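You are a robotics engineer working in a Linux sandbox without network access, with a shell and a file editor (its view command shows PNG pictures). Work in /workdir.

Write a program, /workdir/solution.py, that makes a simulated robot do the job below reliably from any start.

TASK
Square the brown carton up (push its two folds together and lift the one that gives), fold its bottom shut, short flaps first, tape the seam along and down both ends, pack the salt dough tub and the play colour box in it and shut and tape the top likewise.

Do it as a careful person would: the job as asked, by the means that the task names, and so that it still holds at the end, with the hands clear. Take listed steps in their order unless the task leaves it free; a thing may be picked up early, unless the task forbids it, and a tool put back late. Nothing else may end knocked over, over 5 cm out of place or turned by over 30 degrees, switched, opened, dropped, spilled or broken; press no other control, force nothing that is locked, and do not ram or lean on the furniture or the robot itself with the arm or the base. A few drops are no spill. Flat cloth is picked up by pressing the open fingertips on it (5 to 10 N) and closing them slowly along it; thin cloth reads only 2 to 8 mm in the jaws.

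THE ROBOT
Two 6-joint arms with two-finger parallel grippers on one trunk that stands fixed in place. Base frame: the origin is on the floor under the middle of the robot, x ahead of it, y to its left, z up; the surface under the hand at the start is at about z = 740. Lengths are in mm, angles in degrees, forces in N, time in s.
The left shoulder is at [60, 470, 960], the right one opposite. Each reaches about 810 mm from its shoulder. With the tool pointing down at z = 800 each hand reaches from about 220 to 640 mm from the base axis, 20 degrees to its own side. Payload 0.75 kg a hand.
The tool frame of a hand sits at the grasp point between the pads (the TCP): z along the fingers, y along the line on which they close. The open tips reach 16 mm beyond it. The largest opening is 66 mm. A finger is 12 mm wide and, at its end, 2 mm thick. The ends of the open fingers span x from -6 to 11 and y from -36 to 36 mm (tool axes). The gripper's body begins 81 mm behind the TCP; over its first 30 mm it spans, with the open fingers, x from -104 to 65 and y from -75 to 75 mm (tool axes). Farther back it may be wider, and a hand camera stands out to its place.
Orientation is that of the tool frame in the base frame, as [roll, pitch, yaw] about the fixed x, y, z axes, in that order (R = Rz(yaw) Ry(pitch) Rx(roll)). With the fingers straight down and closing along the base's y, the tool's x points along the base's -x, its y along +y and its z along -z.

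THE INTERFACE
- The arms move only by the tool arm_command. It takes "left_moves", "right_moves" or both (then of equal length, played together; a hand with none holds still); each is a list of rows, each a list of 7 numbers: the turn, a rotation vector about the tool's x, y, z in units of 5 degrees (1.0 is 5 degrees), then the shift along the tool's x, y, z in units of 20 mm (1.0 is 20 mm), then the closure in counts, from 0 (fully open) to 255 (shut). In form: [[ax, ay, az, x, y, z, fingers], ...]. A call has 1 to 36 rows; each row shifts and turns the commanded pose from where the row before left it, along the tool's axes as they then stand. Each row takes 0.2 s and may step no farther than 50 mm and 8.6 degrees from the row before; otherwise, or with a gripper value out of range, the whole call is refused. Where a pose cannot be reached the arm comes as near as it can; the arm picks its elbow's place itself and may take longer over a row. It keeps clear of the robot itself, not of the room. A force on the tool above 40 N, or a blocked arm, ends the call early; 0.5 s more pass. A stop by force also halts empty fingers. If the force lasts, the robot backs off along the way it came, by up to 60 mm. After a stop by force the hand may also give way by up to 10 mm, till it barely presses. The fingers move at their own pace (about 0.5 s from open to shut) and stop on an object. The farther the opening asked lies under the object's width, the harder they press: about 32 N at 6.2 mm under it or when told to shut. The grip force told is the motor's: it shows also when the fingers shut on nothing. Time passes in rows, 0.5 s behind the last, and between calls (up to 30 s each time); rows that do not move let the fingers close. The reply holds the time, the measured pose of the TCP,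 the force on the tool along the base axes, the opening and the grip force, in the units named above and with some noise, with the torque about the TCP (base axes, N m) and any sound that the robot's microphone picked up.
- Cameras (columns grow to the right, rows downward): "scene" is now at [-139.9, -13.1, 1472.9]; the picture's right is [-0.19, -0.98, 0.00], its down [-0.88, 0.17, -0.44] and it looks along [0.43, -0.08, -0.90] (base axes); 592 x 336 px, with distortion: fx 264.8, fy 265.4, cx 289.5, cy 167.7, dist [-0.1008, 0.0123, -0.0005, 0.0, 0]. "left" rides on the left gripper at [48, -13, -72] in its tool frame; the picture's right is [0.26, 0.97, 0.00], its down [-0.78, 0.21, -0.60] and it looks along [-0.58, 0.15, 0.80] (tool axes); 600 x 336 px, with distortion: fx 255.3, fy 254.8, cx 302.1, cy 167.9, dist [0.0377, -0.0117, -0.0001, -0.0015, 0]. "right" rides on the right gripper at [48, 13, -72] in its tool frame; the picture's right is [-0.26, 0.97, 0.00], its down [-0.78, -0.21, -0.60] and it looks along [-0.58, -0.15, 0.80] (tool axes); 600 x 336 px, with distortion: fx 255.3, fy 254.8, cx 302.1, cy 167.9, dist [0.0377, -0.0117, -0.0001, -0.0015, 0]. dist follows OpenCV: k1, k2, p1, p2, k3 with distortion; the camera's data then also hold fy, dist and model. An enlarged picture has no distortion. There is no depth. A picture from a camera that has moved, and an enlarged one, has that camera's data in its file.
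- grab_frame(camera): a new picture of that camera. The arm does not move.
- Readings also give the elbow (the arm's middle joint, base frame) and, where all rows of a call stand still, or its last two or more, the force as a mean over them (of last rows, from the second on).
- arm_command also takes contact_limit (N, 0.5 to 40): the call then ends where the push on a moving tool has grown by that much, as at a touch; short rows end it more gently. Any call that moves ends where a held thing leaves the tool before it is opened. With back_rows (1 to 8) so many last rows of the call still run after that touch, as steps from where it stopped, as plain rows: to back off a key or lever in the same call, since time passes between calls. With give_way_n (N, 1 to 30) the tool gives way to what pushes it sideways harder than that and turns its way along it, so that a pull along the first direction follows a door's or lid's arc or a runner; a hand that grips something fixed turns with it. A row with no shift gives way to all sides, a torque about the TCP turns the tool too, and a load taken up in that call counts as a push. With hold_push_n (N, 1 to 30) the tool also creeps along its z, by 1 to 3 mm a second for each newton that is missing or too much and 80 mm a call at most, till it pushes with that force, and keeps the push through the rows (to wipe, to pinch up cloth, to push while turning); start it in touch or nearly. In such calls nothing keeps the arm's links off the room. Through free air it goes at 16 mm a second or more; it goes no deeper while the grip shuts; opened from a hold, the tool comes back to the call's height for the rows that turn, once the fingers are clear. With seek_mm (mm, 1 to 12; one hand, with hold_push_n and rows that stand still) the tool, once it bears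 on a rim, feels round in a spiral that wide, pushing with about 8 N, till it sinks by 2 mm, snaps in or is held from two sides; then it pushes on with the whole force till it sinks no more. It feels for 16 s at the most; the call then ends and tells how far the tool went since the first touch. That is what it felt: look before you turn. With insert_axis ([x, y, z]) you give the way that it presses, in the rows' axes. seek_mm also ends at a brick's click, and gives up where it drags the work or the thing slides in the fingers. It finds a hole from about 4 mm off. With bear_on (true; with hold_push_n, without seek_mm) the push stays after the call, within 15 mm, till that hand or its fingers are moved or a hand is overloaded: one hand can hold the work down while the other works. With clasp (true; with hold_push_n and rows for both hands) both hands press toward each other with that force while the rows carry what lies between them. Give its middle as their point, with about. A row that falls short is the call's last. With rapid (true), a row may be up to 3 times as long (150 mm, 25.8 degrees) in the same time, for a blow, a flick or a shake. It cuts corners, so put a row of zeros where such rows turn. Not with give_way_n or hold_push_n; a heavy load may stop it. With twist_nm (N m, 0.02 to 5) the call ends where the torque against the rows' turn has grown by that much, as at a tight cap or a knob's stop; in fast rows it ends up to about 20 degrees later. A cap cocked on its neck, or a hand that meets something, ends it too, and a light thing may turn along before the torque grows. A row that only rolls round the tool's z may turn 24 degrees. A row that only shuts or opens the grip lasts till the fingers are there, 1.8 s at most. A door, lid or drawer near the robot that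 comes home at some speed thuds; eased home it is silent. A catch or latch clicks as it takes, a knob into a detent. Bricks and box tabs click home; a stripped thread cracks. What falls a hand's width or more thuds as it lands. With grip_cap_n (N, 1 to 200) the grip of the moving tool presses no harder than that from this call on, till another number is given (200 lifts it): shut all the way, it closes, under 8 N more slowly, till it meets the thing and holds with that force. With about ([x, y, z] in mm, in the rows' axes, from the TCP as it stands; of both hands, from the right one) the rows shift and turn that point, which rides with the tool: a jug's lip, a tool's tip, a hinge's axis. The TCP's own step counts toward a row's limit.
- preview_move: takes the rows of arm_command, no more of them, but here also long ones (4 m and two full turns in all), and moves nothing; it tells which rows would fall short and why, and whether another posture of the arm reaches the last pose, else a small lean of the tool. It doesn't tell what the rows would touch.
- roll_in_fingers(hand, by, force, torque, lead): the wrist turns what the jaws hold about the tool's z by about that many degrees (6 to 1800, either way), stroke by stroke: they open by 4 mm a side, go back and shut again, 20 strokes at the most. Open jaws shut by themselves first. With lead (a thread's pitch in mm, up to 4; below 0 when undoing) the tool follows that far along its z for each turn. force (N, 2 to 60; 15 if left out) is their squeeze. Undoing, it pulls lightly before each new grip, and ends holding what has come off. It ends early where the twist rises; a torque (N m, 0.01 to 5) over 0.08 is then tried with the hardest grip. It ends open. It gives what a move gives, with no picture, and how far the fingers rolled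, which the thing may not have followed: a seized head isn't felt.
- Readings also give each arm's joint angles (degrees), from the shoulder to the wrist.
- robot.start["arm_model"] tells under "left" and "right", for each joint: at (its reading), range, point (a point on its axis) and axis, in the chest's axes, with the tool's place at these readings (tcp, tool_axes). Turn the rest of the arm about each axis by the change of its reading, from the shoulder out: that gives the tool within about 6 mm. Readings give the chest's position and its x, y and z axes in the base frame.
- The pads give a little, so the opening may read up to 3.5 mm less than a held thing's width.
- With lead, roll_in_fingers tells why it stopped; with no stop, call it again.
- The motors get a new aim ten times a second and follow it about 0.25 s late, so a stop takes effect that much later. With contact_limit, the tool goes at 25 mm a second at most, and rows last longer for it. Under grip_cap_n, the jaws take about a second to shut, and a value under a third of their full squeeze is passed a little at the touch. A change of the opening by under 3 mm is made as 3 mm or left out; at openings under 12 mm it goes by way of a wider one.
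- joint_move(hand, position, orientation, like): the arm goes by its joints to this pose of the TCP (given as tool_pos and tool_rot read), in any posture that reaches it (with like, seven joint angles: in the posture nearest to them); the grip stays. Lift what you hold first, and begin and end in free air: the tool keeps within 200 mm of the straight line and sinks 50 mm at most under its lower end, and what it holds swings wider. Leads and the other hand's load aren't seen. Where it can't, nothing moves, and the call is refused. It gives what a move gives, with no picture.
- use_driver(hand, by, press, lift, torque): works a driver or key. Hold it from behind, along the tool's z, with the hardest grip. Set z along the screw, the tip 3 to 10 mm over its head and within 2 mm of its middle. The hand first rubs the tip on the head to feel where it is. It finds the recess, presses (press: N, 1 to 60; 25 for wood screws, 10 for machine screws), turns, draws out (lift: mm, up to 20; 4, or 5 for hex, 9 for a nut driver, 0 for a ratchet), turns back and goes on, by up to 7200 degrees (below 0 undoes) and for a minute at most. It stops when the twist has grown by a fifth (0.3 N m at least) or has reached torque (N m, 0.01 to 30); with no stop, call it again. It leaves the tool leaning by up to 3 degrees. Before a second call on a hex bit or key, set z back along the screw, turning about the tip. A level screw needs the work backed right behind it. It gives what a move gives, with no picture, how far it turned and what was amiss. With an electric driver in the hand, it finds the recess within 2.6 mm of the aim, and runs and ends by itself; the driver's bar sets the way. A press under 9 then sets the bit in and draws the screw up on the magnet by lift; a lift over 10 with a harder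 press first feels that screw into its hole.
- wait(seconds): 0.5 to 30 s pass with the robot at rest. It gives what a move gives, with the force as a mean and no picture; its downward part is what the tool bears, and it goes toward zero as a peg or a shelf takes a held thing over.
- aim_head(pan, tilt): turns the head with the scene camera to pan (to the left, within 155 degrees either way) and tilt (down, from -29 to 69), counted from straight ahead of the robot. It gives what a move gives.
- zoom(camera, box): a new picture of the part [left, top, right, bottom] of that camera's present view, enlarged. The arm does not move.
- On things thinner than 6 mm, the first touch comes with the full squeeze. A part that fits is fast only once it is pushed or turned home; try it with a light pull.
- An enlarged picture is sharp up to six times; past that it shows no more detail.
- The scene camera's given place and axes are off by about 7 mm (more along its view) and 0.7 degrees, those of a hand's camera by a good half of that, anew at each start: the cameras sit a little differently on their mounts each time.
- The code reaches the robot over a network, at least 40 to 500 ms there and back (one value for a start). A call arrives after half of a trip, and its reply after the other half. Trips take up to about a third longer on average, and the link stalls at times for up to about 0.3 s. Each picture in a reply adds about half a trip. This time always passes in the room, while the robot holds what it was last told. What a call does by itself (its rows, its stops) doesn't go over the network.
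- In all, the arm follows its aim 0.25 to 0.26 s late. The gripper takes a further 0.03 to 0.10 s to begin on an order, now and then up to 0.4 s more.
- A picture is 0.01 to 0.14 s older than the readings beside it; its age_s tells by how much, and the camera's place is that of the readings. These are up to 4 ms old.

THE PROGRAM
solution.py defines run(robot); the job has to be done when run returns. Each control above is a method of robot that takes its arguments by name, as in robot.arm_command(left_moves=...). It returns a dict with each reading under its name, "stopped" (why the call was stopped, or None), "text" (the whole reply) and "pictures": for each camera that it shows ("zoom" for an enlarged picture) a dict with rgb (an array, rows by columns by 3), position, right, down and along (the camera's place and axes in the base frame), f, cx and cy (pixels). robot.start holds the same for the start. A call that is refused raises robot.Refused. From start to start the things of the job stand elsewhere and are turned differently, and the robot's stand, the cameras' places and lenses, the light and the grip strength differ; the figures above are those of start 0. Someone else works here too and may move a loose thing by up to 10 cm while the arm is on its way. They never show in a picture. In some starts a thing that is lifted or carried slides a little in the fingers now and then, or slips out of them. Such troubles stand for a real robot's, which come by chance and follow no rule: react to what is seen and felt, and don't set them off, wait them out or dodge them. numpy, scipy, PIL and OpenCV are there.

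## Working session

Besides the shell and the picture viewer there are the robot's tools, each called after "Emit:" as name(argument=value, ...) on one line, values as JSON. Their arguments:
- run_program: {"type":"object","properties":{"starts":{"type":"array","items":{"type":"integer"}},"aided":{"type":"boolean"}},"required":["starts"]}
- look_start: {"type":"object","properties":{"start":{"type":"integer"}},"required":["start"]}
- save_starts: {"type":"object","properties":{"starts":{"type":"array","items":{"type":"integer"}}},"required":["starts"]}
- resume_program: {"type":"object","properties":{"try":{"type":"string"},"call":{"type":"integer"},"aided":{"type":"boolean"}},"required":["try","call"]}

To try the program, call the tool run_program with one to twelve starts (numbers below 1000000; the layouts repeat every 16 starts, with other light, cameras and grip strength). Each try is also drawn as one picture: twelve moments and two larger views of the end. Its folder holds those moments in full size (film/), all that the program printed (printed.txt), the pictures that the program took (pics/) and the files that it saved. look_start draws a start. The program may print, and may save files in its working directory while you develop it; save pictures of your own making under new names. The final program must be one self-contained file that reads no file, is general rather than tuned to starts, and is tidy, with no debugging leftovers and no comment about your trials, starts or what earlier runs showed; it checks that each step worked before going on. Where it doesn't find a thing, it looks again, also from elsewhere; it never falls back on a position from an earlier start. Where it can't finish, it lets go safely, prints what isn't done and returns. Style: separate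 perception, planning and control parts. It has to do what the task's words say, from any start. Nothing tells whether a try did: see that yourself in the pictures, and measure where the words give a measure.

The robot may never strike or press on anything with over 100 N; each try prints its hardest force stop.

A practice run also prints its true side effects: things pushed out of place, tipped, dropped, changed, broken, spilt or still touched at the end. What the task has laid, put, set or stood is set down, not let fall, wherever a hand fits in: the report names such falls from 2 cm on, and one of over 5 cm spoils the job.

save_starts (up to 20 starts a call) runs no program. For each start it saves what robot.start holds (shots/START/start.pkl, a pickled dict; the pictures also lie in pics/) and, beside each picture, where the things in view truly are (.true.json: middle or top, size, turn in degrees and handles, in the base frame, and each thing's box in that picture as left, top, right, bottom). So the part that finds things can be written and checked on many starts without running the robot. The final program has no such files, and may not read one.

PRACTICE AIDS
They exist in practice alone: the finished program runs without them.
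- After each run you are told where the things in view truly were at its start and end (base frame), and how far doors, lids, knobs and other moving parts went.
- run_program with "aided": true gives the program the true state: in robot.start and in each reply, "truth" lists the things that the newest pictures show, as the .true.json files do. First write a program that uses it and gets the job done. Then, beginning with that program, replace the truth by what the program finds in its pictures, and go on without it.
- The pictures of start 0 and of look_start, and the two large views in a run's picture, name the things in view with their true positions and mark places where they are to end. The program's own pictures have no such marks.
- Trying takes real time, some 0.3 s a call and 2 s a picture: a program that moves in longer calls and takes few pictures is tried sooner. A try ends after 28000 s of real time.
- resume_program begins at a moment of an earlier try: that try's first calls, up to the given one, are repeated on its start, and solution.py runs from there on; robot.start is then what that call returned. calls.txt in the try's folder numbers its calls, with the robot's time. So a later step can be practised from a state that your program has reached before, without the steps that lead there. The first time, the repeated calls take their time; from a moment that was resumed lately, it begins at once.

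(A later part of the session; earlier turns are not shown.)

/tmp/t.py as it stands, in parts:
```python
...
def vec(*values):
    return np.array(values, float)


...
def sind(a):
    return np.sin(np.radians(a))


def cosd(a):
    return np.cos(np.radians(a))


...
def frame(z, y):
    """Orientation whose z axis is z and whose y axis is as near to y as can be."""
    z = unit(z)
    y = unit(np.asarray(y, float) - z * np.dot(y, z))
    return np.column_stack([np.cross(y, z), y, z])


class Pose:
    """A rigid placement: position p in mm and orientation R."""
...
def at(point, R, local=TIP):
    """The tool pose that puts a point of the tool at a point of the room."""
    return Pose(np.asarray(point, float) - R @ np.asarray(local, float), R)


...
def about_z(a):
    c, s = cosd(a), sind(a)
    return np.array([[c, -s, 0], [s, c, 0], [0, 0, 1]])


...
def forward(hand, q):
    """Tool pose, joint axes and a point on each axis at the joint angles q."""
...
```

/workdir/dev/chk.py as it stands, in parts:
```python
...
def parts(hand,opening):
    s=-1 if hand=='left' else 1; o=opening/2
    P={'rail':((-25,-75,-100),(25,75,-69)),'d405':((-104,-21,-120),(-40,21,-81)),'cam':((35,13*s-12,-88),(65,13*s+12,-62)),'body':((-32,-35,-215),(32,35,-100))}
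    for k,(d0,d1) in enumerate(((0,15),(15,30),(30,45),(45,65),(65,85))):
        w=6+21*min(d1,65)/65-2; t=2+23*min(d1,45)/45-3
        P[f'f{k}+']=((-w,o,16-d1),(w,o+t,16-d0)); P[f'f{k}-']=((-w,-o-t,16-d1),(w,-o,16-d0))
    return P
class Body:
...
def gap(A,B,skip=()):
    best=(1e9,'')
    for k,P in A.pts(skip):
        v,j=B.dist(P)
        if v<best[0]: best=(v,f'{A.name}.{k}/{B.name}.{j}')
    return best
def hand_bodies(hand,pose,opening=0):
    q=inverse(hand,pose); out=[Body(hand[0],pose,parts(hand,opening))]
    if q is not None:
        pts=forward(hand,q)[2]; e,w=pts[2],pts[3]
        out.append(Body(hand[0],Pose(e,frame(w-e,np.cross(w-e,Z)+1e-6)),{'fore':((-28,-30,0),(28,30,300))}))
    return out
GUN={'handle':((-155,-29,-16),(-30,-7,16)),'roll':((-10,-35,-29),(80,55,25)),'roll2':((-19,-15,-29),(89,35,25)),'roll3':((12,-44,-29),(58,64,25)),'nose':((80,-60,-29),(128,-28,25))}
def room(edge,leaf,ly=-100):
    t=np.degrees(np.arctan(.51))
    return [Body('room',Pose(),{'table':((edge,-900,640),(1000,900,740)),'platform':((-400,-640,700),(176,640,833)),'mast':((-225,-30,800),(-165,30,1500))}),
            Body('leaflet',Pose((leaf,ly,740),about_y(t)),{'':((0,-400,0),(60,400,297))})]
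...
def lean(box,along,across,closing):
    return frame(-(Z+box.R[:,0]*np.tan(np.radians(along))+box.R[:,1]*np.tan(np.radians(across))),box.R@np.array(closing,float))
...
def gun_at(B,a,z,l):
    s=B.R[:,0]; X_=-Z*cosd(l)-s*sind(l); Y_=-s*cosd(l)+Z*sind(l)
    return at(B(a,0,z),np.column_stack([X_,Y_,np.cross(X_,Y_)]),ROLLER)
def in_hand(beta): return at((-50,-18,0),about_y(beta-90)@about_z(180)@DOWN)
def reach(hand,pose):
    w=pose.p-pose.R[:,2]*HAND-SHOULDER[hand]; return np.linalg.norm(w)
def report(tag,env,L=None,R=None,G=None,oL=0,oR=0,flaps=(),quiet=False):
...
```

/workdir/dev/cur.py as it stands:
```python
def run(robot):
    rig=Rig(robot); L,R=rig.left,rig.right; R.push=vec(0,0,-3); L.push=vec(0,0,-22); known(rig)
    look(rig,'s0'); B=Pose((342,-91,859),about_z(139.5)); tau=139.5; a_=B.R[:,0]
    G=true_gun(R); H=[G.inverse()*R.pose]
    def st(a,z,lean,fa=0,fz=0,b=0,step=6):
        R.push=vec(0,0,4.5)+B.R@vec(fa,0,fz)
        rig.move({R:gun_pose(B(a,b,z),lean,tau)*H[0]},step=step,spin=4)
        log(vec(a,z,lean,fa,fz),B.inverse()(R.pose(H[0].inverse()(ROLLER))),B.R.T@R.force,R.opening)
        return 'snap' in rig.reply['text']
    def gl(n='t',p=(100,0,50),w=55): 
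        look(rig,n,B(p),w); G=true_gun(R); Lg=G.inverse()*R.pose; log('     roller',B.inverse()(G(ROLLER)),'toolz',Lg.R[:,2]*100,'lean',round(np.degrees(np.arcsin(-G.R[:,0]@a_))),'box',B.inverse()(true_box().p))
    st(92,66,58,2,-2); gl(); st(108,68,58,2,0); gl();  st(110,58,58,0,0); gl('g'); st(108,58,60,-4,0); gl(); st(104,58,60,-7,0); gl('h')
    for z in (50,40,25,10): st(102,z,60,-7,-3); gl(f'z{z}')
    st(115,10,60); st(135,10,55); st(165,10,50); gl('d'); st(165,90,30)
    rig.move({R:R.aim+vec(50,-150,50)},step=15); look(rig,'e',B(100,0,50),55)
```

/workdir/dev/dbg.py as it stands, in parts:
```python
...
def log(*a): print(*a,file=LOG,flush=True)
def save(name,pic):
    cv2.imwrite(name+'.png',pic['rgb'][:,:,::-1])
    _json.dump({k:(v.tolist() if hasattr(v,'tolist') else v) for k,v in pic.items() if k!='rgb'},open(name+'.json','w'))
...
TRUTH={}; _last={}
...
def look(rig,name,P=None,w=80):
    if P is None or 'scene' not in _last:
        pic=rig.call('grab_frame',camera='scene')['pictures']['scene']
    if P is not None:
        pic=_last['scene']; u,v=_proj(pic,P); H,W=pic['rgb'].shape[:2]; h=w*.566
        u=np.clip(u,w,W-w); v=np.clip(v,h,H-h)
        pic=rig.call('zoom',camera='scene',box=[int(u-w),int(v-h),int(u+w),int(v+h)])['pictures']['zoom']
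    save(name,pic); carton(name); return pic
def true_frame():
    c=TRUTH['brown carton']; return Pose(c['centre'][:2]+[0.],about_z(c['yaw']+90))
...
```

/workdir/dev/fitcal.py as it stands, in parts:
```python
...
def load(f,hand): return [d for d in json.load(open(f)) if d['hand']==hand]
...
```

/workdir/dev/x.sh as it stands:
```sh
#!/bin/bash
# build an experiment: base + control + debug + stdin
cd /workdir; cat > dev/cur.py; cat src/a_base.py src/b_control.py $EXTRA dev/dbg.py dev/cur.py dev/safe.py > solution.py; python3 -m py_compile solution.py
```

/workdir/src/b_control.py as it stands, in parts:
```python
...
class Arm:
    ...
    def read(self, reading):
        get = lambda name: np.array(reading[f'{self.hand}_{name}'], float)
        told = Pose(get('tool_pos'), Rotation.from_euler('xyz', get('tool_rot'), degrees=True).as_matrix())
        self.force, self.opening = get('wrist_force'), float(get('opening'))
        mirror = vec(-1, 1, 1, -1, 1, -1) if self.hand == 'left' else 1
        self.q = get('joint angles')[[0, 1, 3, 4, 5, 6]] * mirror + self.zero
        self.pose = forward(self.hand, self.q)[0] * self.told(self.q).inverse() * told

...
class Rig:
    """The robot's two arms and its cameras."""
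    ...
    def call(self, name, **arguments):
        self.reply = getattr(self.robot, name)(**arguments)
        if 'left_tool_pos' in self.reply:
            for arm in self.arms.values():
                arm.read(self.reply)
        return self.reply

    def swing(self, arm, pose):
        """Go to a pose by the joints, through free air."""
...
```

```bash
cd /workdir; cat > dev/plan2.py <<'EOF'
import sys; exec(open('/workdir/dev/chk.py').read())
def sp(B,e,ang,r,b): return B(e*(100-r*sind(ang)+4*cosd(ang)),b,45+r*cosd(ang)+4*sind(ang))
def lp(B,s,ang,r,a): return B(a,s*(70-r*sind(ang)+4*cosd(ang)),49+r*cosd(ang)+4*sind(ang))
def ev(edge,leaf,wx,wy,tau):
    env=room(edge,leaf); B=Pose((wx,wy,859),about_z(tau)); T=B-68*Z; o={}
    o['pinch']=reach('right',at(B(-15,-70,87),lean(B,-22,0,Y)))
    o['short']=reach('right',at(sp(B,-1,-20,28,-18)+70*Z,lean(B,-35,12,X)))
    o['longL']=reach('left',at(lp(B,-1,0,36,20)+50*Z,lean(B,30,0,-Y),(0,33,16)))
    o['w2_35']=max(reach('right',gun_at(b,100,20,66)*in_hand(35)) for b in (B,T))
    o['w2_50']=max(reach('right',gun_at(b,100,20,66)*in_hand(50)) for b in (B,T))
    u=vec(cosd(95),sind(95),0); RL=frame(-Z*cosd(42)-u*sind(42),-np.cross(Z,u)); L2=at(B(-25,-5,52),RL)
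    o['hold2']=reach('left',L2+30*Z)
    o['clasp']=reach('right',at(B(-103.5,0,30),lean(B,-45,0,Y)))
    c={}
    c['leaf']=gap(Body('g',gun_at(T,-130,-5,-18),GUN),env[1])[0]
    c['platG']=gap(Body('g',gun_at(T,116,-5,55),GUN),env[0])[0]
    c['platH']=gap(Body('r',gun_at(T,100,20,66)*in_hand(50),parts('right',22)),env[0])[0]
    c['gunL']=gap(Body('g',gun_at(B,92,62,58),GUN),Body('l',L2,parts('left',0)))[0]
    c['edge']=B(95,0,0)[0]-edge
    return min(min(598-v for v in o.values()),min(c.values())),o,c
for edge,leaf in ((180,503),(230,553),(280,603)):
    res=[(ev(edge,leaf,wx,wy,tau),wx,wy,tau) for tau in (115,125,135,145,155) for wx in edge+np.array([90,110,130,150,170]) for wy in (-160,-135,-110,-85,-60)]
    res.sort(key=lambda r:-r[0][0])
    for (m,o,c),wx,wy,tau in res[:4]: print(edge,wx,wy,tau,round(m),{k:round(v) for k,v in o.items()},{k:round(v) for k,v in c.items()})
EOF
time python3 dev/plan2.py
```

```text
180 330 -135 135 10 {'pinch': 534, 'short': 498, 'longL': 573, 'w2_35': 568, 'w2_50': 514, 'hold2': 569, 'clasp': 484} {'leaf': 10, 'platG': 11, 'platH': 31, 'gunL': 16, 'edge': 83}
180 330 -110 135 6 {'pinch': 549, 'short': 507, 'longL': 552, 'w2_35': 592, 'w2_50': 538, 'hold2': 548, 'clasp': 492} {'leaf': 10, 'platG': 11, 'platH': 31, 'gunL': 16, 'edge': 83}
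180 330 -160 135 4 {'pinch': 519, 'short': 491, 'longL': 594, 'w2_35': 544, 'w2_50': 490, 'hold2': 590, 'clasp': 476} {'leaf': 10, 'platG': 11, 'platH': 31, 'gunL': 16, 'edge': 83}
180 330 -160 125 0 {'pinch': 505, 'short': 456, 'longL': 595, 'w2_35': 598, 'w2_50': 547, 'hold2': 592, 'clasp': 436} {'leaf': 38, 'platG': 27, 'platH': 31, 'gunL': 1, 'edge': 96}
230 340 -135 135 16 {'pinch': 541, 'short': 507, 'longL': 576, 'w2_35': 566, 'w2_50': 512, 'hold2': 574, 'clasp': 493} {'leaf': 46, 'platG': 18, 'platH': 31, 'gunL': 16, 'edge': 43}
230 360 -135 135 14 {'pinch': 556, 'short': 524, 'longL': 584, 'w2_35': 562, 'w2_50': 508, 'hold2': 584, 'clasp': 512} {'leaf': 28, 'platG': 32, 'platH': 31, 'gunL': 16, 'edge': 63}
230 360 -110 135 11 {'pinch': 571, 'short': 532, 'longL': 564, 'w2_35': 587, 'w2_50': 532, 'hold2': 564, 'clasp': 520} {'leaf': 28, 'platG': 32, 'platH': 31, 'gunL': 16, 'edge': 63}
230 380 -110 135 10 {'pinch': 585, 'short': 549, 'longL': 573, 'w2_35': 584, 'w2_50': 529, 'hold2': 575, 'clasp': 538} {'leaf': 10, 'platG': 46, 'platH': 31, 'gunL': 16, 'edge': 83}
280 370 -110 135 13 {'pinch': 578, 'short': 540, 'longL': 568, 'w2_35': 585, 'w2_50': 531, 'hold2': 569, 'clasp': 529} {'leaf': 63, 'platG': 39, 'platH': 31, 'gunL': 16, 'edge': 23}
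280 370 -135 135 9 {'pinch': 563, 'short': 533, 'longL': 589, 'w2_35': 561, 'w2_50': 506, 'hold2': 589, 'clasp': 521} {'leaf': 63, 'platG': 39, 'platH': 31, 'gunL': 16, 'edge': 23}
280 370 -135 145 7 {'pinch': 576, 'short': 567, 'longL': 591, 'w2_35': 498, 'w2_50': 443, 'hold2': 587, 'clasp': 559} {'leaf': 40, 'platG': 26, 'platH': 31, 'gunL': 15, 'edge': 12}
280 370 -110 145 7 {'pinch': 591, 'short': 575, 'longL': 570, 'w2_35': 522, 'w2_50': 467, 'hold2': 568, 'clasp': 568} {'leaf': 40, 'platG': 26, 'platH': 31, 'gunL': 15, 'edge': 12}
real	0m2.164s
user	0m2.291s
sys	0m0.048s
```

```bash
cd /workdir
cat > /tmp/v.py <<'EOF'
exec(open('/workdir/dev/chk.py').read())
VIEWS=np.array([[58,36,53,-15,72,104],[82,14,98,-47,54,130],[82,27,110,-108,77,-96],[80,2,123,-72,74,-7],[53,31,50,-18,98,13],[21,-12,127,55,46,-30],[25,7,133,115,46,-23],[33,7,125,98,25,-59]],float)
env=room(180,503)
for q in VIEWS:
    P=forward('right',q)[0]; cam=P(48,13,-72); d=P.R@vec(-.58,-.15,.8); print(P.p,cam,cam+d*(745-cam[2])/d[2],[ (n,round(v)) for v,n in sorted(gap(b,e) for b in hand_bodies('right',P,66) for e in env)[:2]])
EOF
python3 /tmp/v.py; cat dev/test_cal.py; python3 - <<'EOF'
import pickle
for s in (3,13,0):
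    d=pickle.load(open(f'/workdir/shots/{s}/start.pkl','rb')); print(d['left_tool_pos'],d['left_tool_rot'],d['left_joint angles'],d['right_tool_pos'],d['head pan, tilt'])
EOF
```

```text
[414.   4. 991.] [ 362.   36. 1053.] [ 636. -142.  745.] [('r.f0+/leaflet.', 161), ('r.f0-/room.table', 220)]
[243. -15. 978.] [ 165.    1. 1014.] [ 799. -140.  745.] [('r.f2-/room.platform', 124), ('r.fore/room.mast', 254)]
[308. -32. 989.] [ 229.  -18. 1024.] [ 821. -141.  745.] [('r.rail/room.platform', 83), ('r.fore/room.platform', 129)]
[ 297. -180. 1006.] [ 234. -219. 1053.] [624.  47. 745.] [('r.d405/room.platform', 132), ('r.fore/room.platform', 230)]
[ 412. -104. 1043.] [ 349. -111. 1104.] [749. -57. 745.] [('r.f0-/leaflet.', 188), ('r.f0+/room.table', 276)]
[ 353. -232. 1006.] [ 289. -280. 1042.] [871. 139. 745.] [('r.cam/room.platform', 215), ('r.f2-/leaflet.', 216)]
[ 389. -173.  953.] [ 336. -212. 1010.] [590. -44. 745.] [('r.d405/leaflet.', 141), ('r.rail/room.platform', 158)]
[ 401. -149.  937.] [ 328. -188.  966.] [952. 124. 745.] [('r.f0-/leaflet.', 144), ('r.f0-/room.table', 157)]
exec(open('src/a_base.py').read()); exec(open('src/c_calibration.py').read())
import pickle,sys,time
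np.set_printoptions(precision=2,suppress=True,linewidth=200)
TRUE={'12':dict(left=vec(.27,-.25,.12,-1.42,-.12,-.17),right=vec(-1.76,-.44,.63,4.53,.36,-1.1)),'9':dict(left=vec(.93,.27,-.5,-1,1.6,.8),right=vec(-1.1,.1,-.2,1.4,1.45,-4.7))}
work=[vec(80,31,112,-110,56,61),vec(39,25,76,21,63,-58),vec(50,45,70,0,65,0),vec(26,28,107,78,63,80),vec(20,36,93,56,76,53)]
for d in sys.argv[1:]:
    out=pickle.load(open(d+'/views.pkl','rb')); shots=[]
    for name,rd,pic,truth in out[1:]:
        shots.append((name,View(pic),None if rd is None else inverse(name,Pose(rd[0],rd[1]),rd[2])))
    t=time.time(); c=Calibration(); n=c.fit(shots); print(d,n,'%.1fs'%(time.time()-t))
    T=TRUE.get(str(int(d.split('start')[1].strip('/'))%16))
    for i,h in enumerate(HANDS):
        print(h,c.values[12*i:12*i+6],c.values[12*i+6:12*i+12])
        if T:
            m=vec(-1,1,1,-1,1,-1) if h=='left' else 1
            print('   err',c.joints(h)-T[h],*[(forward(h,q*m+c.joints(h))[0](TIP)-forward(h,q*m+T[h])[0](TIP)).round(1) for q in work])
    print('scene',c.values[24:])
[340.9, 700.1, 1065.5] [-179.1, -1.3, -179.8] [-39.2, 1.8, 0.0, 86.8, -0.2, 93.0, -39.0] [315.1, -160.0, 1061.8] [21.1, 43.5]
[368.5, 658.0, 969.1] [-179.2, -1.3, -179.8] [-31.3, 3.8, 0.0, 103.0, -0.1, 74.8, -31.1] [413.5, -269.1, 979.4] [-1.9, 55.3]
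[325.4, 139.4, 1047.8] [179.0, -0.7, 179.8] [51.3, 13.7, 0.0, 74.4, 0.0, 93.2, 51.0] [320.8, -148.5, 1043.2] [-11.0, 63.8]
```

```bash
cd /workdir; dev/x.sh <<'EOF'
VIEWS=np.array([[58,36,53,-15,72,104],[82,14,98,-47,54,130],[82,27,110,-108,77,-96],[80,2,123,-72,74,-7],[53,31,50,-18,98,13],[21,-12,127,55,46,-30],[25,7,133,115,46,-23],[33,7,125,98,25,-59]],float)
def run(robot):
    import pickle
    rig=Rig(robot); L,R=rig.left,rig.right
    m={L:vec(-1,1,1,-1,1,-1),R:np.ones(6)}
    park={a:forward(a.hand,vec(-60,-25,110,0,90,-60)*m[a])[0] for a in (L,R)}
    for a in (L,R): rig.swing(a,park[a])
    rig.call('aim_head',pan=0,tilt=52)
    out=[]; extra={}
    r=rig.call('grab_frame',camera='scene'); out.append(('full',None,r['pictures']['scene'],r.get('truth'))); _last['scene']=r['pictures']['scene']
    for box in ([190,60,400,179],[190,140,400,259],[60,80,270,199],[320,90,530,209]):
        r=rig.call('zoom',camera='scene',box=box); out.append(('scene',None,r['pictures']['zoom'],r.get('truth')))
    T=dict(TRUTH)
    for n,w in (('salt dough tub',50),('play colour box',50),('red tape gun',75)):
        if n in T: extra[n]=look(rig,n.split()[-1],T[n]['centre'],w)
    if 'brown carton' in T: extra['carton']=look(rig,'carton',true_frame()(0,-70,748),100)
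    for a in (L,R):
        for q in VIEWS:
            rig.swing(a,forward(a.hand,q*m[a])[0])
            r=rig.call('grab_frame',camera=a.hand); out.append((a.hand,(a.pose.p,a.pose.R,a.q),r['pictures'][a.hand],r.get('truth')))
        rig.swing(a,park[a])
    pickle.dump(out,open('views.pkl','wb')); pickle.dump((extra,TRUTH),open('extra.pkl','wb'))
    save('full',out[0][2]); log(rig.reply['clock'])
EOF
python3 - <<'EOF'
exec(open('/workdir/src/a_base.py').read())
print(forward('right',vec(-60,-25,110,0,90,-60))[0].p, forward('right',vec(-60,-25,110,0,90,-60))[2][2])
EOF
```

```text
[ 181.72579103 -680.83525465 1084.31478275] [  23.5940854  -406.94310621 1257.10814113]
```

```bash
cd /workdir; sed -i 's/vec(-60,-25,110,0,90,-60)/vec(-25,-25,110,0,90,-25)/' dev/cur.py; cp dev/cur.py dev/views_run.py; dev/x.sh < dev/views_run.py
```

```text
(no output)
```

Emit:
run_program(starts=[0,1,2,3,4,5,6,7], aided=true)

```text
start 0: the program ran to its end; ended at 67 s after 46 calls; force stops 0; side effects: none; picture: runs/071_start0/film.png
truly, at the start (base frame, mm): brown carton middle [472.0, -96.0, 742.0], turned -92.0 degrees; salt dough tub middle [300.0, 72.0, 771.0], turned 142.0 degrees; brown carton inside top [430.0, -95.0, 813.0], turned -92.0 degrees; play colour box middle [466.0, 128.0, 765.0], turned -179.0 degrees; brown carton back bottom flap middle [384.0, -233.0, 751.0], turned to 0.0 degrees (shut 90.0, open 0.0); brown carton front bottom flap middle [388.0, -93.0, 742.0], turned to 0.0 degrees (shut 90.0, open 0.0); brown carton left bottom flap middle [393.0, -63.0, 748.0], turned to 0.0 degrees (shut 90.0, open 0.0); brown carton back wall middle [468.0, -236.0, 751.0], turned to 178.0 degrees (shut 90.0, open 0.0); brown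 carton left wall middle [473.0, -66.0, 748.0], turned to 2.0 degrees (shut 90.0, open 0.0); noodle die middle [328.0, 350.0, 747.0], turned 90.0 degrees; pin cap middle [423.0, 350.0, 749.0], turned 90.0 degrees; brown carton back top flap middle [551.0, -238.0, 751.0], turned to 0.0 degrees (shut 90.0, open 0.0); brown carton left top flap middle [552.0, -68.0, 748.0], turned to 0.0 degrees (shut 90.0, open 0.0); brown carton front top flap middle [555.0, -98.0, 742.0], turned to 0.0 degrees (shut 90.0, open 0.0); press piston middle [528.0, 345.0, 777.0], turned 90.0 degrees; red tape gun middle [436.0, -430.0, 769.0], turned 5.0 degrees
truly, at the end (base frame, mm): brown carton middle [472.0, -96.0, 742.0], turned -92.0 degrees; salt dough tub middle [300.0, 72.0, 771.0], turned 142.0 degrees; brown carton inside top [430.0, -95.0, 813.0], turned -92.0 degrees; play colour box middle [466.0, 128.0, 765.0], turned -179.0 degrees; pivot pin middle [443.0, 695.0, 780.0], turned 90.0 degrees; catch dish middle [328.0, 690.0, 751.0], turned 90.0 degrees; star die middle [338.0, 440.0, 747.0], turned 90.0 degrees; press stand middle [486.0, 565.0, 837.0], turned -90.0 degrees; pin block middle [443.0, 695.0, 762.0], turned -90.0 degrees; lever knob middle [433.0, 440.0, 757.0], turned 90.0 degrees; red tape gun middle [436.0, -430.0, 769.0], turned 5.0 degrees; noodle die middle [328.0, 350.0, 747.0], turned 90.0 degrees; press barrel middle [538.0, 435.0, 775.0], turned 90.0 degrees; press lever middle [456.0, 775.0, 756.0], turned -86.0 degrees; pin cap middle [423.0, 350.0, 749.0], turned 90.0 degrees
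truly, parts that move: brown carton back bottom flap turns from 90 (shut) to 0 (open) degrees: 0 at the start, 0 to 0 on the way, 0 at the end; brown carton front bottom flap turns from 90 (shut) to 0 (open) degrees: 0 at the start, 0 to 0 on the way, 0 at the end; brown carton left bottom flap turns from 90 (shut) to 0 (open) degrees: 0 at the start, 0 to 0 on the way, 0 at the end; brown carton back wall turns from 90 (shut) to 0 (open) degrees: 178 at the start, 178 to 178 on the way, 178 at the end; brown carton left wall turns from 90 (shut) to 0 (open) degrees: 2 at the start, 2 to 2 on the way, 2 at the end; brown carton back top flap turns from 90 (shut) to 0 (open) degrees: 0 at the start, 0 to 0 on the way, 0 at the end; brown carton left top flap turns from 90 (shut) to 0 (open) degrees: 0 at the start, 0 to 0 on the way, 0 at the end; brown carton front top flap turns from 90 (shut) to 0 (open) degrees: 0 at the start, 0 to 0 on the way, 0 at the end

start 1: the program ran to its end; ended at 60 s after 46 calls; force stops 0; side effects: none; picture: runs/071_start1/film.png
truly, at the start (base frame, mm): brown carton middle [351.0, -128.0, 742.0], turned -100.0 degrees; salt dough tub middle [336.0, 49.0, 771.0], turned 167.0 degrees; brown carton inside top [309.0, -121.0, 813.0], turned -100.0 degrees; play colour box middle [486.0, 142.0, 765.0], turned 160.0 degrees; brown carton left wall middle [356.0, -99.0, 748.0], turned to 2.0 degrees (shut 90.0, open 0.0); brown carton left bottom flap middle [277.0, -85.0, 748.0], turned to 0.0 degrees (shut 90.0, open 0.0); brown carton front bottom flap middle [268.0, -114.0, 742.0], turned to 0.0 degrees (shut 90.0, open 0.0); brown carton back wall middle [326.0, -266.0, 751.0], turned to 178.0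 degrees (shut 90.0, open 0.0); brown carton back bottom flap middle [244.0, -251.0, 751.0], turned to 0.0 degrees (shut 90.0, open 0.0); brown carton left top flap middle [435.0, -113.0, 748.0], turned to 0.0 degrees (shut 90.0, open 0.0); brown carton front top flap middle [433.0, -143.0, 742.0], turned to 0.0 degrees (shut 90.0, open 0.0); brown carton back top flap middle [409.0, -281.0, 751.0], turned to 0.0 degrees (shut 90.0, open 0.0); pin cap middle [373.0, 300.0, 749.0], turned 90.0 degrees; noodle die middle [278.0, 300.0, 747.0], turned 90.0 degrees; carton leaflet middle [599.0, -149.0, 873.0], turned -92.0 degrees; press piston middle [478.0, 295.0, 777.0], turned 90.0 degrees
truly, at the end (base frame, mm): brown carton middle [351.0, -128.0, 742.0], turned -100.0 degrees; salt dough tub middle [336.0, 49.0, 771.0], turned 167.0 degrees; brown carton inside top [309.0, -121.0, 813.0], turned -100.0 degrees; play colour box middle [486.0, 142.0, 765.0], turned 160.0 degrees; pivot pin middle [393.0, 645.0, 780.0], turned 90.0 degrees; catch dish middle [278.0, 640.0, 751.0], turned 90.0 degrees; pin block middle [393.0, 645.0, 762.0], turned -90.0 degrees; press stand middle [436.0, 515.0, 837.0], turned -90.0 degrees; red tape gun middle [416.0, -473.0, 769.0], turned 14.0 degrees; star die middle [288.0, 390.0, 747.0], turned 90.0 degrees; press lever middle [406.0, 725.0, 756.0], turned -86.0 degrees; lever knob middle [383.0, 390.0, 757.0], turned 90.0 degrees; press barrel middle [488.0, 385.0, 775.0], turned 90.0 degrees; noodle die middle [278.0, 300.0, 747.0], turned 90.0 degrees; brown carton right wall middle [321.0, -296.0, 744.0], turned to 2.0 degrees (shut 90.0, open 0.0); pin cap middle [373.0, 300.0, 749.0], turned 90.0 degrees
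truly, parts that move: brown carton left wall turns from 90 (shut) to 0 (open) degrees: 2 at the start, 2 to 2 on the way, 2 at the end; brown carton left bottom flap turns from 90 (shut) to 0 (open) degrees: 0 at the start, 0 to 0 on the way, 0 at the end; brown carton front bottom flap turns from 90 (shut) to 0 (open) degrees: 0 at the start, 0 to 0 on the way, 0 at the end; brown carton back wall turns from 90 (shut) to 0 (open) degrees: 178 at the start, 178 to 178 on the way, 178 at the end; brown carton back bottom flap turns from 90 (shut) to 0 (open) degrees: 0 at the start, 0 to 0 on the way, 0 at the end; brown carton left top flap turns from 90 (shut) to 0 (open) degrees: 0 at the start, 0 to 0 on the way, 0 at the end; brown carton front top flap turns from 90 (shut) to 0 (open) degrees: 0 at the start, 0 to 0 on the way, 0 at the end; brown carton back top flap turns from 90 (shut) to 0 (open) degrees: 0 at the start, 0 to 0 on the way, 0 at the end

start 2: the program ran to its end; ended at 52 s after 45 calls; force stops 0; side effects: none; picture: runs/071_start2/film.png
truly, at the start (base frame, mm): salt dough tub middle [374.0, 152.0, 771.0], turned -129.0 degrees; brown carton inside top [416.0, -64.0, 813.0], turned -106.0 degrees; play colour box middle [578.0, 174.0, 765.0], turned 20.0 degrees; catch dish middle [378.0, 740.0, 751.0], turned 90.0 degrees; pivot pin middle [493.0, 745.0, 780.0], turned 90.0 degrees; brown carton back bottom flap middle [336.0, -187.0, 751.0], turned to 0.0 degrees (shut 90.0, open 0.0); brown carton back wall middle [417.0, -210.0, 751.0], turned to 178.0 degrees (shut 90.0, open 0.0); brown carton front bottom flap middle [376.0, -53.0, 742.0], turned to 0.0 degrees (shut 90.0, open 0.0); pin block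 middle [493.0, 745.0, 762.0], turned -90.0 degrees; brown carton left bottom flap middle [388.0, -25.0, 748.0], turned to 0.0 degrees (shut 90.0, open 0.0); brown carton left wall middle [465.0, -47.0, 748.0], turned to 2.0 degrees (shut 90.0, open 0.0); press lever middle [506.0, 825.0, 756.0], turned -86.0 degrees; brown carton back top flap middle [497.0, -234.0, 751.0], turned to 0.0 degrees (shut 90.0, open 0.0); press stand middle [536.0, 615.0, 837.0], turned -90.0 degrees; star die middle [388.0, 490.0, 747.0], turned 90.0 degrees; brown carton front top flap middle [537.0, -99.0, 742.0], turned to 0.0 degrees (shut 90.0, open 0.0)
truly, at the end (base frame, mm): brown carton middle [456.0, -76.0, 742.0], turned -106.0 degrees; salt dough tub middle [374.0, 152.0, 771.0], turned -129.0 degrees; brown carton inside top [416.0, -64.0, 813.0], turned -106.0 degrees; play colour box middle [578.0, 174.0, 765.0], turned 20.0 degrees; star die middle [388.0, 490.0, 747.0], turned 90.0 degrees; catch dish middle [378.0, 740.0, 751.0], turned 90.0 degrees; noodle die middle [378.0, 400.0, 747.0], turned 90.0 degrees; lever knob middle [483.0, 490.0, 757.0], turned 90.0 degrees; pivot pin middle [493.0, 745.0, 780.0], turned 90.0 degrees; press stand middle [536.0, 615.0, 837.0], turned -90.0 degrees; pin cap middle [473.0, 400.0, 749.0], turned 90.0 degrees; pin block middle [493.0, 745.0, 762.0], turned -90.0 degrees; press barrel middle [588.0, 485.0, 775.0], turned 90.0 degrees
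truly, parts that move: brown carton back bottom flap turns from 90 (shut) to 0 (open) degrees: 0 at the start, 0 to 0 on the way, 0 at the end; brown carton back wall turns from 90 (shut) to 0 (open) degrees: 178 at the start, 178 to 178 on the way, 178 at the end; brown carton front bottom flap turns from 90 (shut) to 0 (open) degrees: 0 at the start, 0 to 0 on the way, 0 at the end; brown carton left bottom flap turns from 90 (shut) to 0 (open) degrees: 0 at the start, 0 to 0 on the way, 0 at the end; brown carton left wall turns from 90 (shut) to 0 (open) degrees: 2 at the start, 2 to 2 on the way, 2 at the end; brown carton back top flap turns from 90 (shut) to 0 (open) degrees: 0 at the start, 0 to 0 on the way, 0 at the end; brown carton front top flap turns from 90 (shut) to 0 (open) degrees: 0 at the start, 0 to 0 on the way, 0 at the end; brown carton left top flap turns from 90 (shut) to 0 (open) degrees: 0 at the start, 0 to 0 on the way, 0 at the end

start 3: the program ran to its end; ended at 56 s after 46 calls; force stops 0; side effects: none; picture: runs/071_start3/film.png
truly, at the start (base frame, mm): salt dough tub middle [433.0, 96.0, 771.0], turned 100.0 degrees; brown carton inside top [425.0, -122.0, 813.0], turned -77.0 degrees; play colour box middle [479.0, 200.0, 765.0], turned 19.0 degrees; pivot pin middle [443.0, 695.0, 780.0], turned 90.0 degrees; pin block middle [443.0, 695.0, 762.0], turned -90.0 degrees; catch dish middle [328.0, 690.0, 751.0], turned 90.0 degrees; brown carton left bottom flap middle [381.0, -102.0, 748.0], turned to 0.0 degrees (shut 90.0, open 0.0); brown carton front bottom flap middle [384.0, -132.0, 742.0], turned to 0.0 degrees (shut 90.0, open 0.0); press lever middle [456.0, 775.0, 756.0], turned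 -86.0 degrees; brown carton back bottom flap middle [416.0, -268.0, 751.0], turned to 0.0 degrees (shut 90.0, open 0.0); press stand middle [485.0, 565.0, 837.0], turned -90.0 degrees; brown carton left wall middle [459.0, -83.0, 748.0], turned to 2.0 degrees (shut 90.0, open 0.0); brown carton back wall middle [498.0, -249.0, 751.0], turned to 178.0 degrees (shut 90.0, open 0.0); brown carton left top flap middle [537.0, -65.0, 748.0], turned to 0.0 degrees (shut 90.0, open 0.0); brown carton front top flap middle [547.0, -94.0, 742.0], turned to 0.0 degrees (shut 90.0, open 0.0); star die middle [338.0, 440.0, 747.0], turned 90.0 degrees
truly, at the end (base frame, mm): brown carton middle [466.0, -113.0, 742.0], turned -77.0 degrees; salt dough tub middle [433.0, 96.0, 771.0], turned 100.0 degrees; brown carton inside top [425.0, -122.0, 813.0], turned -77.0 degrees; play colour box middle [479.0, 200.0, 765.0], turned 19.0 degrees; pivot pin middle [443.0, 695.0, 780.0], turned 90.0 degrees; catch dish middle [328.0, 690.0, 751.0], turned 90.0 degrees; star die middle [338.0, 440.0, 747.0], turned 90.0 degrees; press stand middle [485.0, 565.0, 837.0], turned -90.0 degrees; pin block middle [443.0, 695.0, 762.0], turned -90.0 degrees; lever knob middle [433.0, 440.0, 757.0], turned 90.0 degrees; red tape gun middle [458.0, -443.0, 769.0], turned -3.0 degrees; noodle die middle [328.0, 350.0, 747.0], turned 90.0 degrees; press barrel middle [538.0, 435.0, 775.0], turned 90.0 degrees; pin cap middle [423.0, 350.0, 749.0], turned 90.0 degrees; press lever middle [456.0, 775.0, 756.0], turned -86.0 degrees
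truly, parts that move: brown carton left bottom flap turns from 90 (shut) to 0 (open) degrees: 0 at the start, 0 to 0 on the way, 0 at the end; brown carton front bottom flap turns from 90 (shut) to 0 (open) degrees: 0 at the start, 0 to 0 on the way, 0 at the end; brown carton back bottom flap turns from 90 (shut) to 0 (open) degrees: 0 at the start, 0 to 0 on the way, 0 at the end; brown carton left wall turns from 90 (shut) to 0 (open) degrees: 2 at the start, 2 to 2 on the way, 2 at the end; brown carton back wall turns from 90 (shut) to 0 (open) degrees: 178 at the start, 178 to 178 on the way, 178 at the end; brown carton left top flap turns from 90 (shut) to 0 (open) degrees: 0 at the start, 0 to 0 on the way, 0 at the end; brown carton front top flap turns from 90 (shut) to 0 (open) degrees: 0 at the start, 0 to 0 on the way, 0 at the end; brown carton back top flap turns from 90 (shut) to 0 (open) degrees: 0 at the start, 0 to 0 on the way, 0 at the end

start 4: the program ran to its end; ended at 49 s after 46 calls; force stops 0; side effects: none; picture: runs/071_start4/film.png
truly, at the start (base frame, mm): brown carton middle [405.0, 51.0, 742.0], turned -97.0 degrees; salt dough tub middle [414.0, 315.0, 771.0], turned 116.0 degrees; brown carton inside top [363.0, 56.0, 813.0], turned -97.0 degrees; play colour box middle [372.0, 217.0, 765.0], turned -7.0 degrees; brown carton back bottom flap middle [304.0, -77.0, 751.0], turned to 0.0 degrees (shut 90.0, open 0.0); brown carton back wall middle [387.0, -88.0, 751.0], turned to 178.0 degrees (shut 90.0, open 0.0); brown carton back top flap middle [471.0, -99.0, 751.0], turned to 0.0 degrees (shut 90.0, open 0.0); brown carton front bottom flap middle [322.0, 61.0, 742.0], turned to 0.0 degrees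 (shut 90.0, open 0.0); brown carton left bottom flap middle [330.0, 91.0, 748.0], turned to 0.0 degrees (shut 90.0, open 0.0); brown carton left wall middle [409.0, 81.0, 748.0], turned to 2.0 degrees (shut 90.0, open 0.0); brown carton front top flap middle [488.0, 40.0, 742.0], turned to 0.0 degrees (shut 90.0, open 0.0); brown carton left top flap middle [488.0, 70.0, 748.0], turned to 0.0 degrees (shut 90.0, open 0.0); carton leaflet middle [625.0, -40.0, 873.0], turned -101.0 degrees; pin cap middle [373.0, 450.0, 749.0], turned 90.0 degrees; noodle die middle [278.0, 450.0, 747.0], turned 90.0 degrees; press piston middle [478.0, 445.0, 777.0], turned 90.0 degrees
truly, at the end (base frame, mm): brown carton middle [405.0, 51.0, 742.0], turned -97.0 degrees; salt dough tub middle [414.0, 315.0, 771.0], turned 116.0 degrees; brown carton inside top [363.0, 56.0, 813.0], turned -97.0 degrees; play colour box middle [372.0, 217.0, 765.0], turned -7.0 degrees; star die middle [288.0, 540.0, 747.0], turned 90.0 degrees; lever knob middle [383.0, 540.0, 757.0], turned 90.0 degrees; noodle die middle [278.0, 450.0, 747.0], turned 90.0 degrees; press stand middle [436.0, 665.0, 837.0], turned -90.0 degrees; pin cap middle [373.0, 450.0, 749.0], turned 90.0 degrees; press barrel middle [488.0, 535.0, 775.0], turned 90.0 degrees; pivot pin middle [393.0, 795.0, 780.0], turned 90.0 degrees; press piston middle [478.0, 445.0, 777.0], turned 90.0 degrees; catch dish middle [278.0, 790.0, 751.0], turned 90.0 degrees; pin block middle [393.0, 795.0, 762.0], turned -90.0 degrees; red tape gun middle [464.0, -375.0, 769.0], turned 0.0 degrees
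truly, parts that move: brown carton back bottom flap turns from 90 (shut) to 0 (open) degrees: 0 at the start, 0 to 0 on the way, 0 at the end; brown carton back wall turns from 90 (shut) to 0 (open) degrees: 178 at the start, 178 to 178 on the way, 178 at the end; brown carton back top flap turns from 90 (shut) to 0 (open) degrees: 0 at the start, 0 to 0 on the way, 0 at the end; brown carton front bottom flap turns from 90 (shut) to 0 (open) degrees: 0 at the start, 0 to 0 on the way, 0 at the end; brown carton left bottom flap turns from 90 (shut) to 0 (open) degrees: 0 at the start, 0 to 0 on the way, 0 at the end; brown carton left wall turns from 90 (shut) to 0 (open) degrees: 2 at the start, 2 to 2 on the way, 2 at the end; brown carton front top flap turns from 90 (shut) to 0 (open) degrees: 0 at the start, 0 to 0 on the way, 0 at the end; brown carton left top flap turns from 90 (shut) to 0 (open) degrees: 0 at the start, 0 to 0 on the way, 0 at the end

start 5: the program ran to its end; ended at 49 s after 46 calls; force stops 0; side effects: none; picture: runs/071_start5/film.png
truly, at the start (base frame, mm): brown carton middle [506.0, -174.0, 742.0], turned -85.0 degrees; salt dough tub middle [336.0, -3.0, 771.0], turned 124.0 degrees; brown carton inside top [464.0, -178.0, 813.0], turned -85.0 degrees; play colour box middle [523.0, 153.0, 765.0], turned -84.0 degrees; brown carton back bottom flap middle [435.0, -322.0, 751.0], turned to 0.0 degrees (shut 90.0, open 0.0); brown carton front bottom flap middle [422.0, -182.0, 742.0], turned to 0.0 degrees (shut 90.0, open 0.0); brown carton left bottom flap middle [423.0, -152.0, 748.0], turned to 0.0 degrees (shut 90.0, open 0.0); brown carton back wall middle [519.0, -314.0, 751.0], turned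 to 178.0 degrees (shut 90.0, open 0.0); brown carton left wall middle [503.0, -144.0, 748.0], turned to 2.0 degrees (shut 90.0, open 0.0); brown carton back top flap middle [602.0, -306.0, 751.0], turned to 0.0 degrees (shut 90.0, open 0.0); brown carton left top flap middle [582.0, -137.0, 748.0], turned to 0.0 degrees (shut 90.0, open 0.0); brown carton front top flap middle [589.0, -166.0, 742.0], turned to 0.0 degrees (shut 90.0, open 0.0); noodle die middle [328.0, 300.0, 747.0], turned 90.0 degrees; pin cap middle [423.0, 300.0, 749.0], turned 90.0 degrees; red tape gun middle [487.0, -513.0, 769.0], turned -3.0 degrees; press piston middle [528.0, 295.0, 777.0], turned 90.0 degrees
truly, at the end (base frame, mm): brown carton middle [506.0, -174.0, 742.0], turned -85.0 degrees; salt dough tub middle [336.0, -3.0, 771.0], turned 124.0 degrees; brown carton inside top [464.0, -178.0, 813.0], turned -85.0 degrees; play colour box middle [523.0, 153.0, 765.0], turned -84.0 degrees; pivot pin middle [443.0, 645.0, 780.0], turned 90.0 degrees; catch dish middle [328.0, 640.0, 751.0], turned 90.0 degrees; pin block middle [443.0, 645.0, 762.0], turned -90.0 degrees; press stand middle [486.0, 515.0, 837.0], turned -90.0 degrees; star die middle [338.0, 390.0, 747.0], turned 90.0 degrees; red tape gun middle [487.0, -513.0, 769.0], turned -3.0 degrees; press lever middle [456.0, 725.0, 756.0], turned -86.0 degrees; lever knob middle [433.0, 390.0, 757.0], turned 90.0 degrees; brown carton right bottom flap middle [442.0, -351.0, 744.0], turned to -0.0 degrees (shut 90.0, open 0.0); noodle die middle [328.0, 300.0, 747.0], turned 90.0 degrees; brown carton back bottom flap middle [435.0, -322.0, 751.0], turned to 0.0 degrees (shut 90.0, open 0.0); press barrel middle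 [538.0, 385.0, 775.0], turned 90.0 degrees
truly, parts that move: brown carton back bottom flap turns from 90 (shut) to 0 (open) degrees: 0 at the start, 0 to 0 on the way, 0 at the end; brown carton front bottom flap turns from 90 (shut) to 0 (open) degrees: 0 at the start, 0 to 0 on the way, 0 at the end; brown carton left bottom flap turns from 90 (shut) to 0 (open) degrees: 0 at the start, 0 to 0 on the way, 0 at the end; brown carton back wall turns from 90 (shut) to 0 (open) degrees: 178 at the start, 178 to 178 on the way, 178 at the end; brown carton left wall turns from 90 (shut) to 0 (open) degrees: 2 at the start, 2 to 2 on the way, 2 at the end; brown carton back top flap turns from 90 (shut) to 0 (open) degrees: 0 at the start, 0 to 0 on the way, 0 at the end; brown carton left top flap turns from 90 (shut) to 0 (open) degrees: 0 at the start, 0 to 0 on the way, 0 at the end; brown carton front top flap turns from 90 (shut) to 0 (open) degrees: 0 at the start, 0 to 0 on the way, 0 at the end

start 6: the program ran to its end; ended at 57 s after 46 calls; force stops 0; side effects: none; picture: runs/071_start6/film.png
truly, at the start (base frame, mm): brown carton middle [364.0, 16.0, 742.0], turned -81.0 degrees; salt dough tub middle [613.0, 196.0, 771.0], turned 31.0 degrees; brown carton inside top [323.0, 10.0, 813.0], turned -81.0 degrees; play colour box middle [430.0, 217.0, 765.0], turned 10.0 degrees; brown carton back bottom flap middle [303.0, -135.0, 751.0], turned to 0.0 degrees (shut 90.0, open 0.0); brown carton back wall middle [386.0, -122.0, 751.0], turned to 178.0 degrees (shut 90.0, open 0.0); brown carton back top flap middle [468.0, -110.0, 751.0], turned to 0.0 degrees (shut 90.0, open 0.0); brown carton front bottom flap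 middle [281.0, 3.0, 742.0], turned to 0.0 degrees (shut 90.0, open 0.0); brown carton left bottom flap middle [281.0, 34.0, 748.0], turned to 0.0 degrees (shut 90.0, open 0.0); brown carton left wall middle [360.0, 46.0, 748.0], turned to 2.0 degrees (shut 90.0, open 0.0); brown carton front top flap middle [447.0, 29.0, 742.0], turned to 0.0 degrees (shut 90.0, open 0.0); brown carton left top flap middle [439.0, 58.0, 748.0], turned to 0.0 degrees (shut 90.0, open 0.0); noodle die middle [378.0, 350.0, 747.0], turned 90.0 degrees; pin cap middle [473.0, 350.0, 749.0], turned 90.0 degrees; star die middle [388.0, 440.0, 747.0], turned 90.0 degrees; press piston middle [578.0, 345.0, 777.0], turned 90.0 degrees
truly, at the end (base frame, mm): brown carton middle [364.0, 16.0, 742.0], turned -81.0 degrees; salt dough tub middle [613.0, 196.0, 771.0], turned 31.0 degrees; brown carton inside top [323.0, 10.0, 813.0], turned -81.0 degrees; play colour box middle [430.0, 217.0, 765.0], turned 10.0 degrees; catch dish middle [378.0, 690.0, 751.0], turned 90.0 degrees; star die middle [388.0, 440.0, 747.0], turned 90.0 degrees; pivot pin middle [493.0, 695.0, 780.0], turned 90.0 degrees; pin block middle [493.0, 695.0, 762.0], turned -90.0 degrees; lever knob middle [483.0, 440.0, 757.0], turned 90.0 degrees; press stand middle [535.0, 565.0, 837.0], turned -90.0 degrees; noodle die middle [378.0, 350.0, 747.0], turned 90.0 degrees; red tape gun middle [537.0, -455.0, 769.0], turned -6.0 degrees; pin cap middle [473.0, 350.0, 749.0], turned 90.0 degrees; press lever middle [506.0, 775.0, 756.0], turned -86.0 degrees
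truly, parts that move: brown carton back bottom flap turns from 90 (shut) to 0 (open) degrees: 0 at the start, 0 to 0 on the way, 0 at the end; brown carton back wall turns from 90 (shut) to 0 (open) degrees: 178 at the start, 178 to 178 on the way, 178 at the end; brown carton back top flap turns from 90 (shut) to 0 (open) degrees: 0 at the start, 0 to 0 on the way, 0 at the end; brown carton front bottom flap turns from 90 (shut) to 0 (open) degrees: 0 at the start, 0 to 0 on the way, 0 at the end; brown carton left bottom flap turns from 90 (shut) to 0 (open) degrees: 0 at the start, 0 to 0 on the way, 0 at the end; brown carton left wall turns from 90 (shut) to 0 (open) degrees: 2 at the start, 2 to 2 on the way, 2 at the end; brown carton front top flap turns from 90 (shut) to 0 (open) degrees: 0 at the start, 0 to 0 on the way, 0 at the end; brown carton left top flap turns from 90 (shut) to 0 (open) degrees: 0 at the start, 0 to 0 on the way, 0 at the end

start 7: the program ran to its end; ended at 52 s after 46 calls; force stops 0; side effects: none; picture: runs/071_start7/film.png
truly, at the start (base frame, mm): salt dough tub middle [358.0, 201.0, 771.0], turned 104.0 degrees; brown carton inside top [447.0, -22.0, 813.0], turned -114.0 degrees; play colour box middle [471.0, 241.0, 765.0], turned -55.0 degrees; brown carton back bottom flap middle [352.0, -132.0, 751.0], turned to 0.0 degrees (shut 90.0, open 0.0); brown carton back wall middle [428.0, -166.0, 751.0], turned to 178.0 degrees (shut 90.0, open 0.0); brown carton front bottom flap middle [409.0, -5.0, 742.0], turned to 0.0 degrees (shut 90.0, open 0.0); brown carton left bottom flap middle [425.0, 21.0, 748.0], turned to 0.0 degrees (shut 90.0, open 0.0); brown carton back top flap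 middle [505.0, -201.0, 751.0], turned to 0.0 degrees (shut 90.0, open 0.0); brown carton left wall middle [498.0, -11.0, 748.0], turned to 2.0 degrees (shut 90.0, open 0.0); brown carton front top flap middle [562.0, -73.0, 742.0], turned to 0.0 degrees (shut 90.0, open 0.0); brown carton left top flap middle [571.0, -44.0, 748.0], turned to 0.0 degrees (shut 90.0, open 0.0); red tape gun middle [527.0, -363.0, 769.0], turned 17.0 degrees; noodle die middle [378.0, 450.0, 747.0], turned 90.0 degrees; carton leaflet middle [729.0, 11.0, 873.0], turned -78.0 degrees
truly, at the end (base frame, mm): brown carton middle [486.0, -39.0, 742.0], turned -114.0 degrees; salt dough tub middle [358.0, 201.0, 771.0], turned 104.0 degrees; brown carton inside top [447.0, -22.0, 813.0], turned -114.0 degrees; play colour box middle [471.0, 241.0, 765.0], turned -55.0 degrees; star die middle [388.0, 540.0, 747.0], turned 90.0 degrees; noodle die middle [378.0, 450.0, 747.0], turned 90.0 degrees; lever knob middle [483.0, 540.0, 757.0], turned 90.0 degrees; pin cap middle [473.0, 450.0, 749.0], turned 90.0 degrees; catch dish middle [378.0, 790.0, 751.0], turned 90.0 degrees; press stand middle [535.0, 665.0, 837.0], turned -90.0 degrees; pivot pin middle [493.0, 795.0, 780.0], turned 90.0 degrees; press barrel middle [588.0, 535.0, 775.0], turned 90.0 degrees; pin block middle [493.0, 795.0, 762.0], turned -90.0 degrees; press piston middle [578.0, 445.0, 777.0], turned 90.0 degrees
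truly, parts that move: brown carton back bottom flap turns from 90 (shut) to 0 (open) degrees: 0 at the start, 0 to 0 on the way, 0 at the end; brown carton back wall turns from 90 (shut) to 0 (open) degrees: 178 at the start, 178 to 178 on the way, 178 at the end; brown carton front bottom flap turns from 90 (shut) to 0 (open) degrees: 0 at the start, 0 to 0 on the way, 0 at the end; brown carton left bottom flap turns from 90 (shut) to 0 (open) degrees: 0 at the start, 0 to 0 on the way, 0 at the end; brown carton back top flap turns from 90 (shut) to 0 (open) degrees: 0 at the start, 0 to 0 on the way, 0 at the end; brown carton left wall turns from 90 (shut) to 0 (open) degrees: 2 at the start, 2 to 2 on the way, 2 at the end; brown carton front top flap turns from 90 (shut) to 0 (open) degrees: 0 at the start, 0 to 0 on the way, 0 at the end; brown carton left top flap turns from 90 (shut) to 0 (open) degrees: 0 at the start, 0 to 0 on the way, 0 at the end
```

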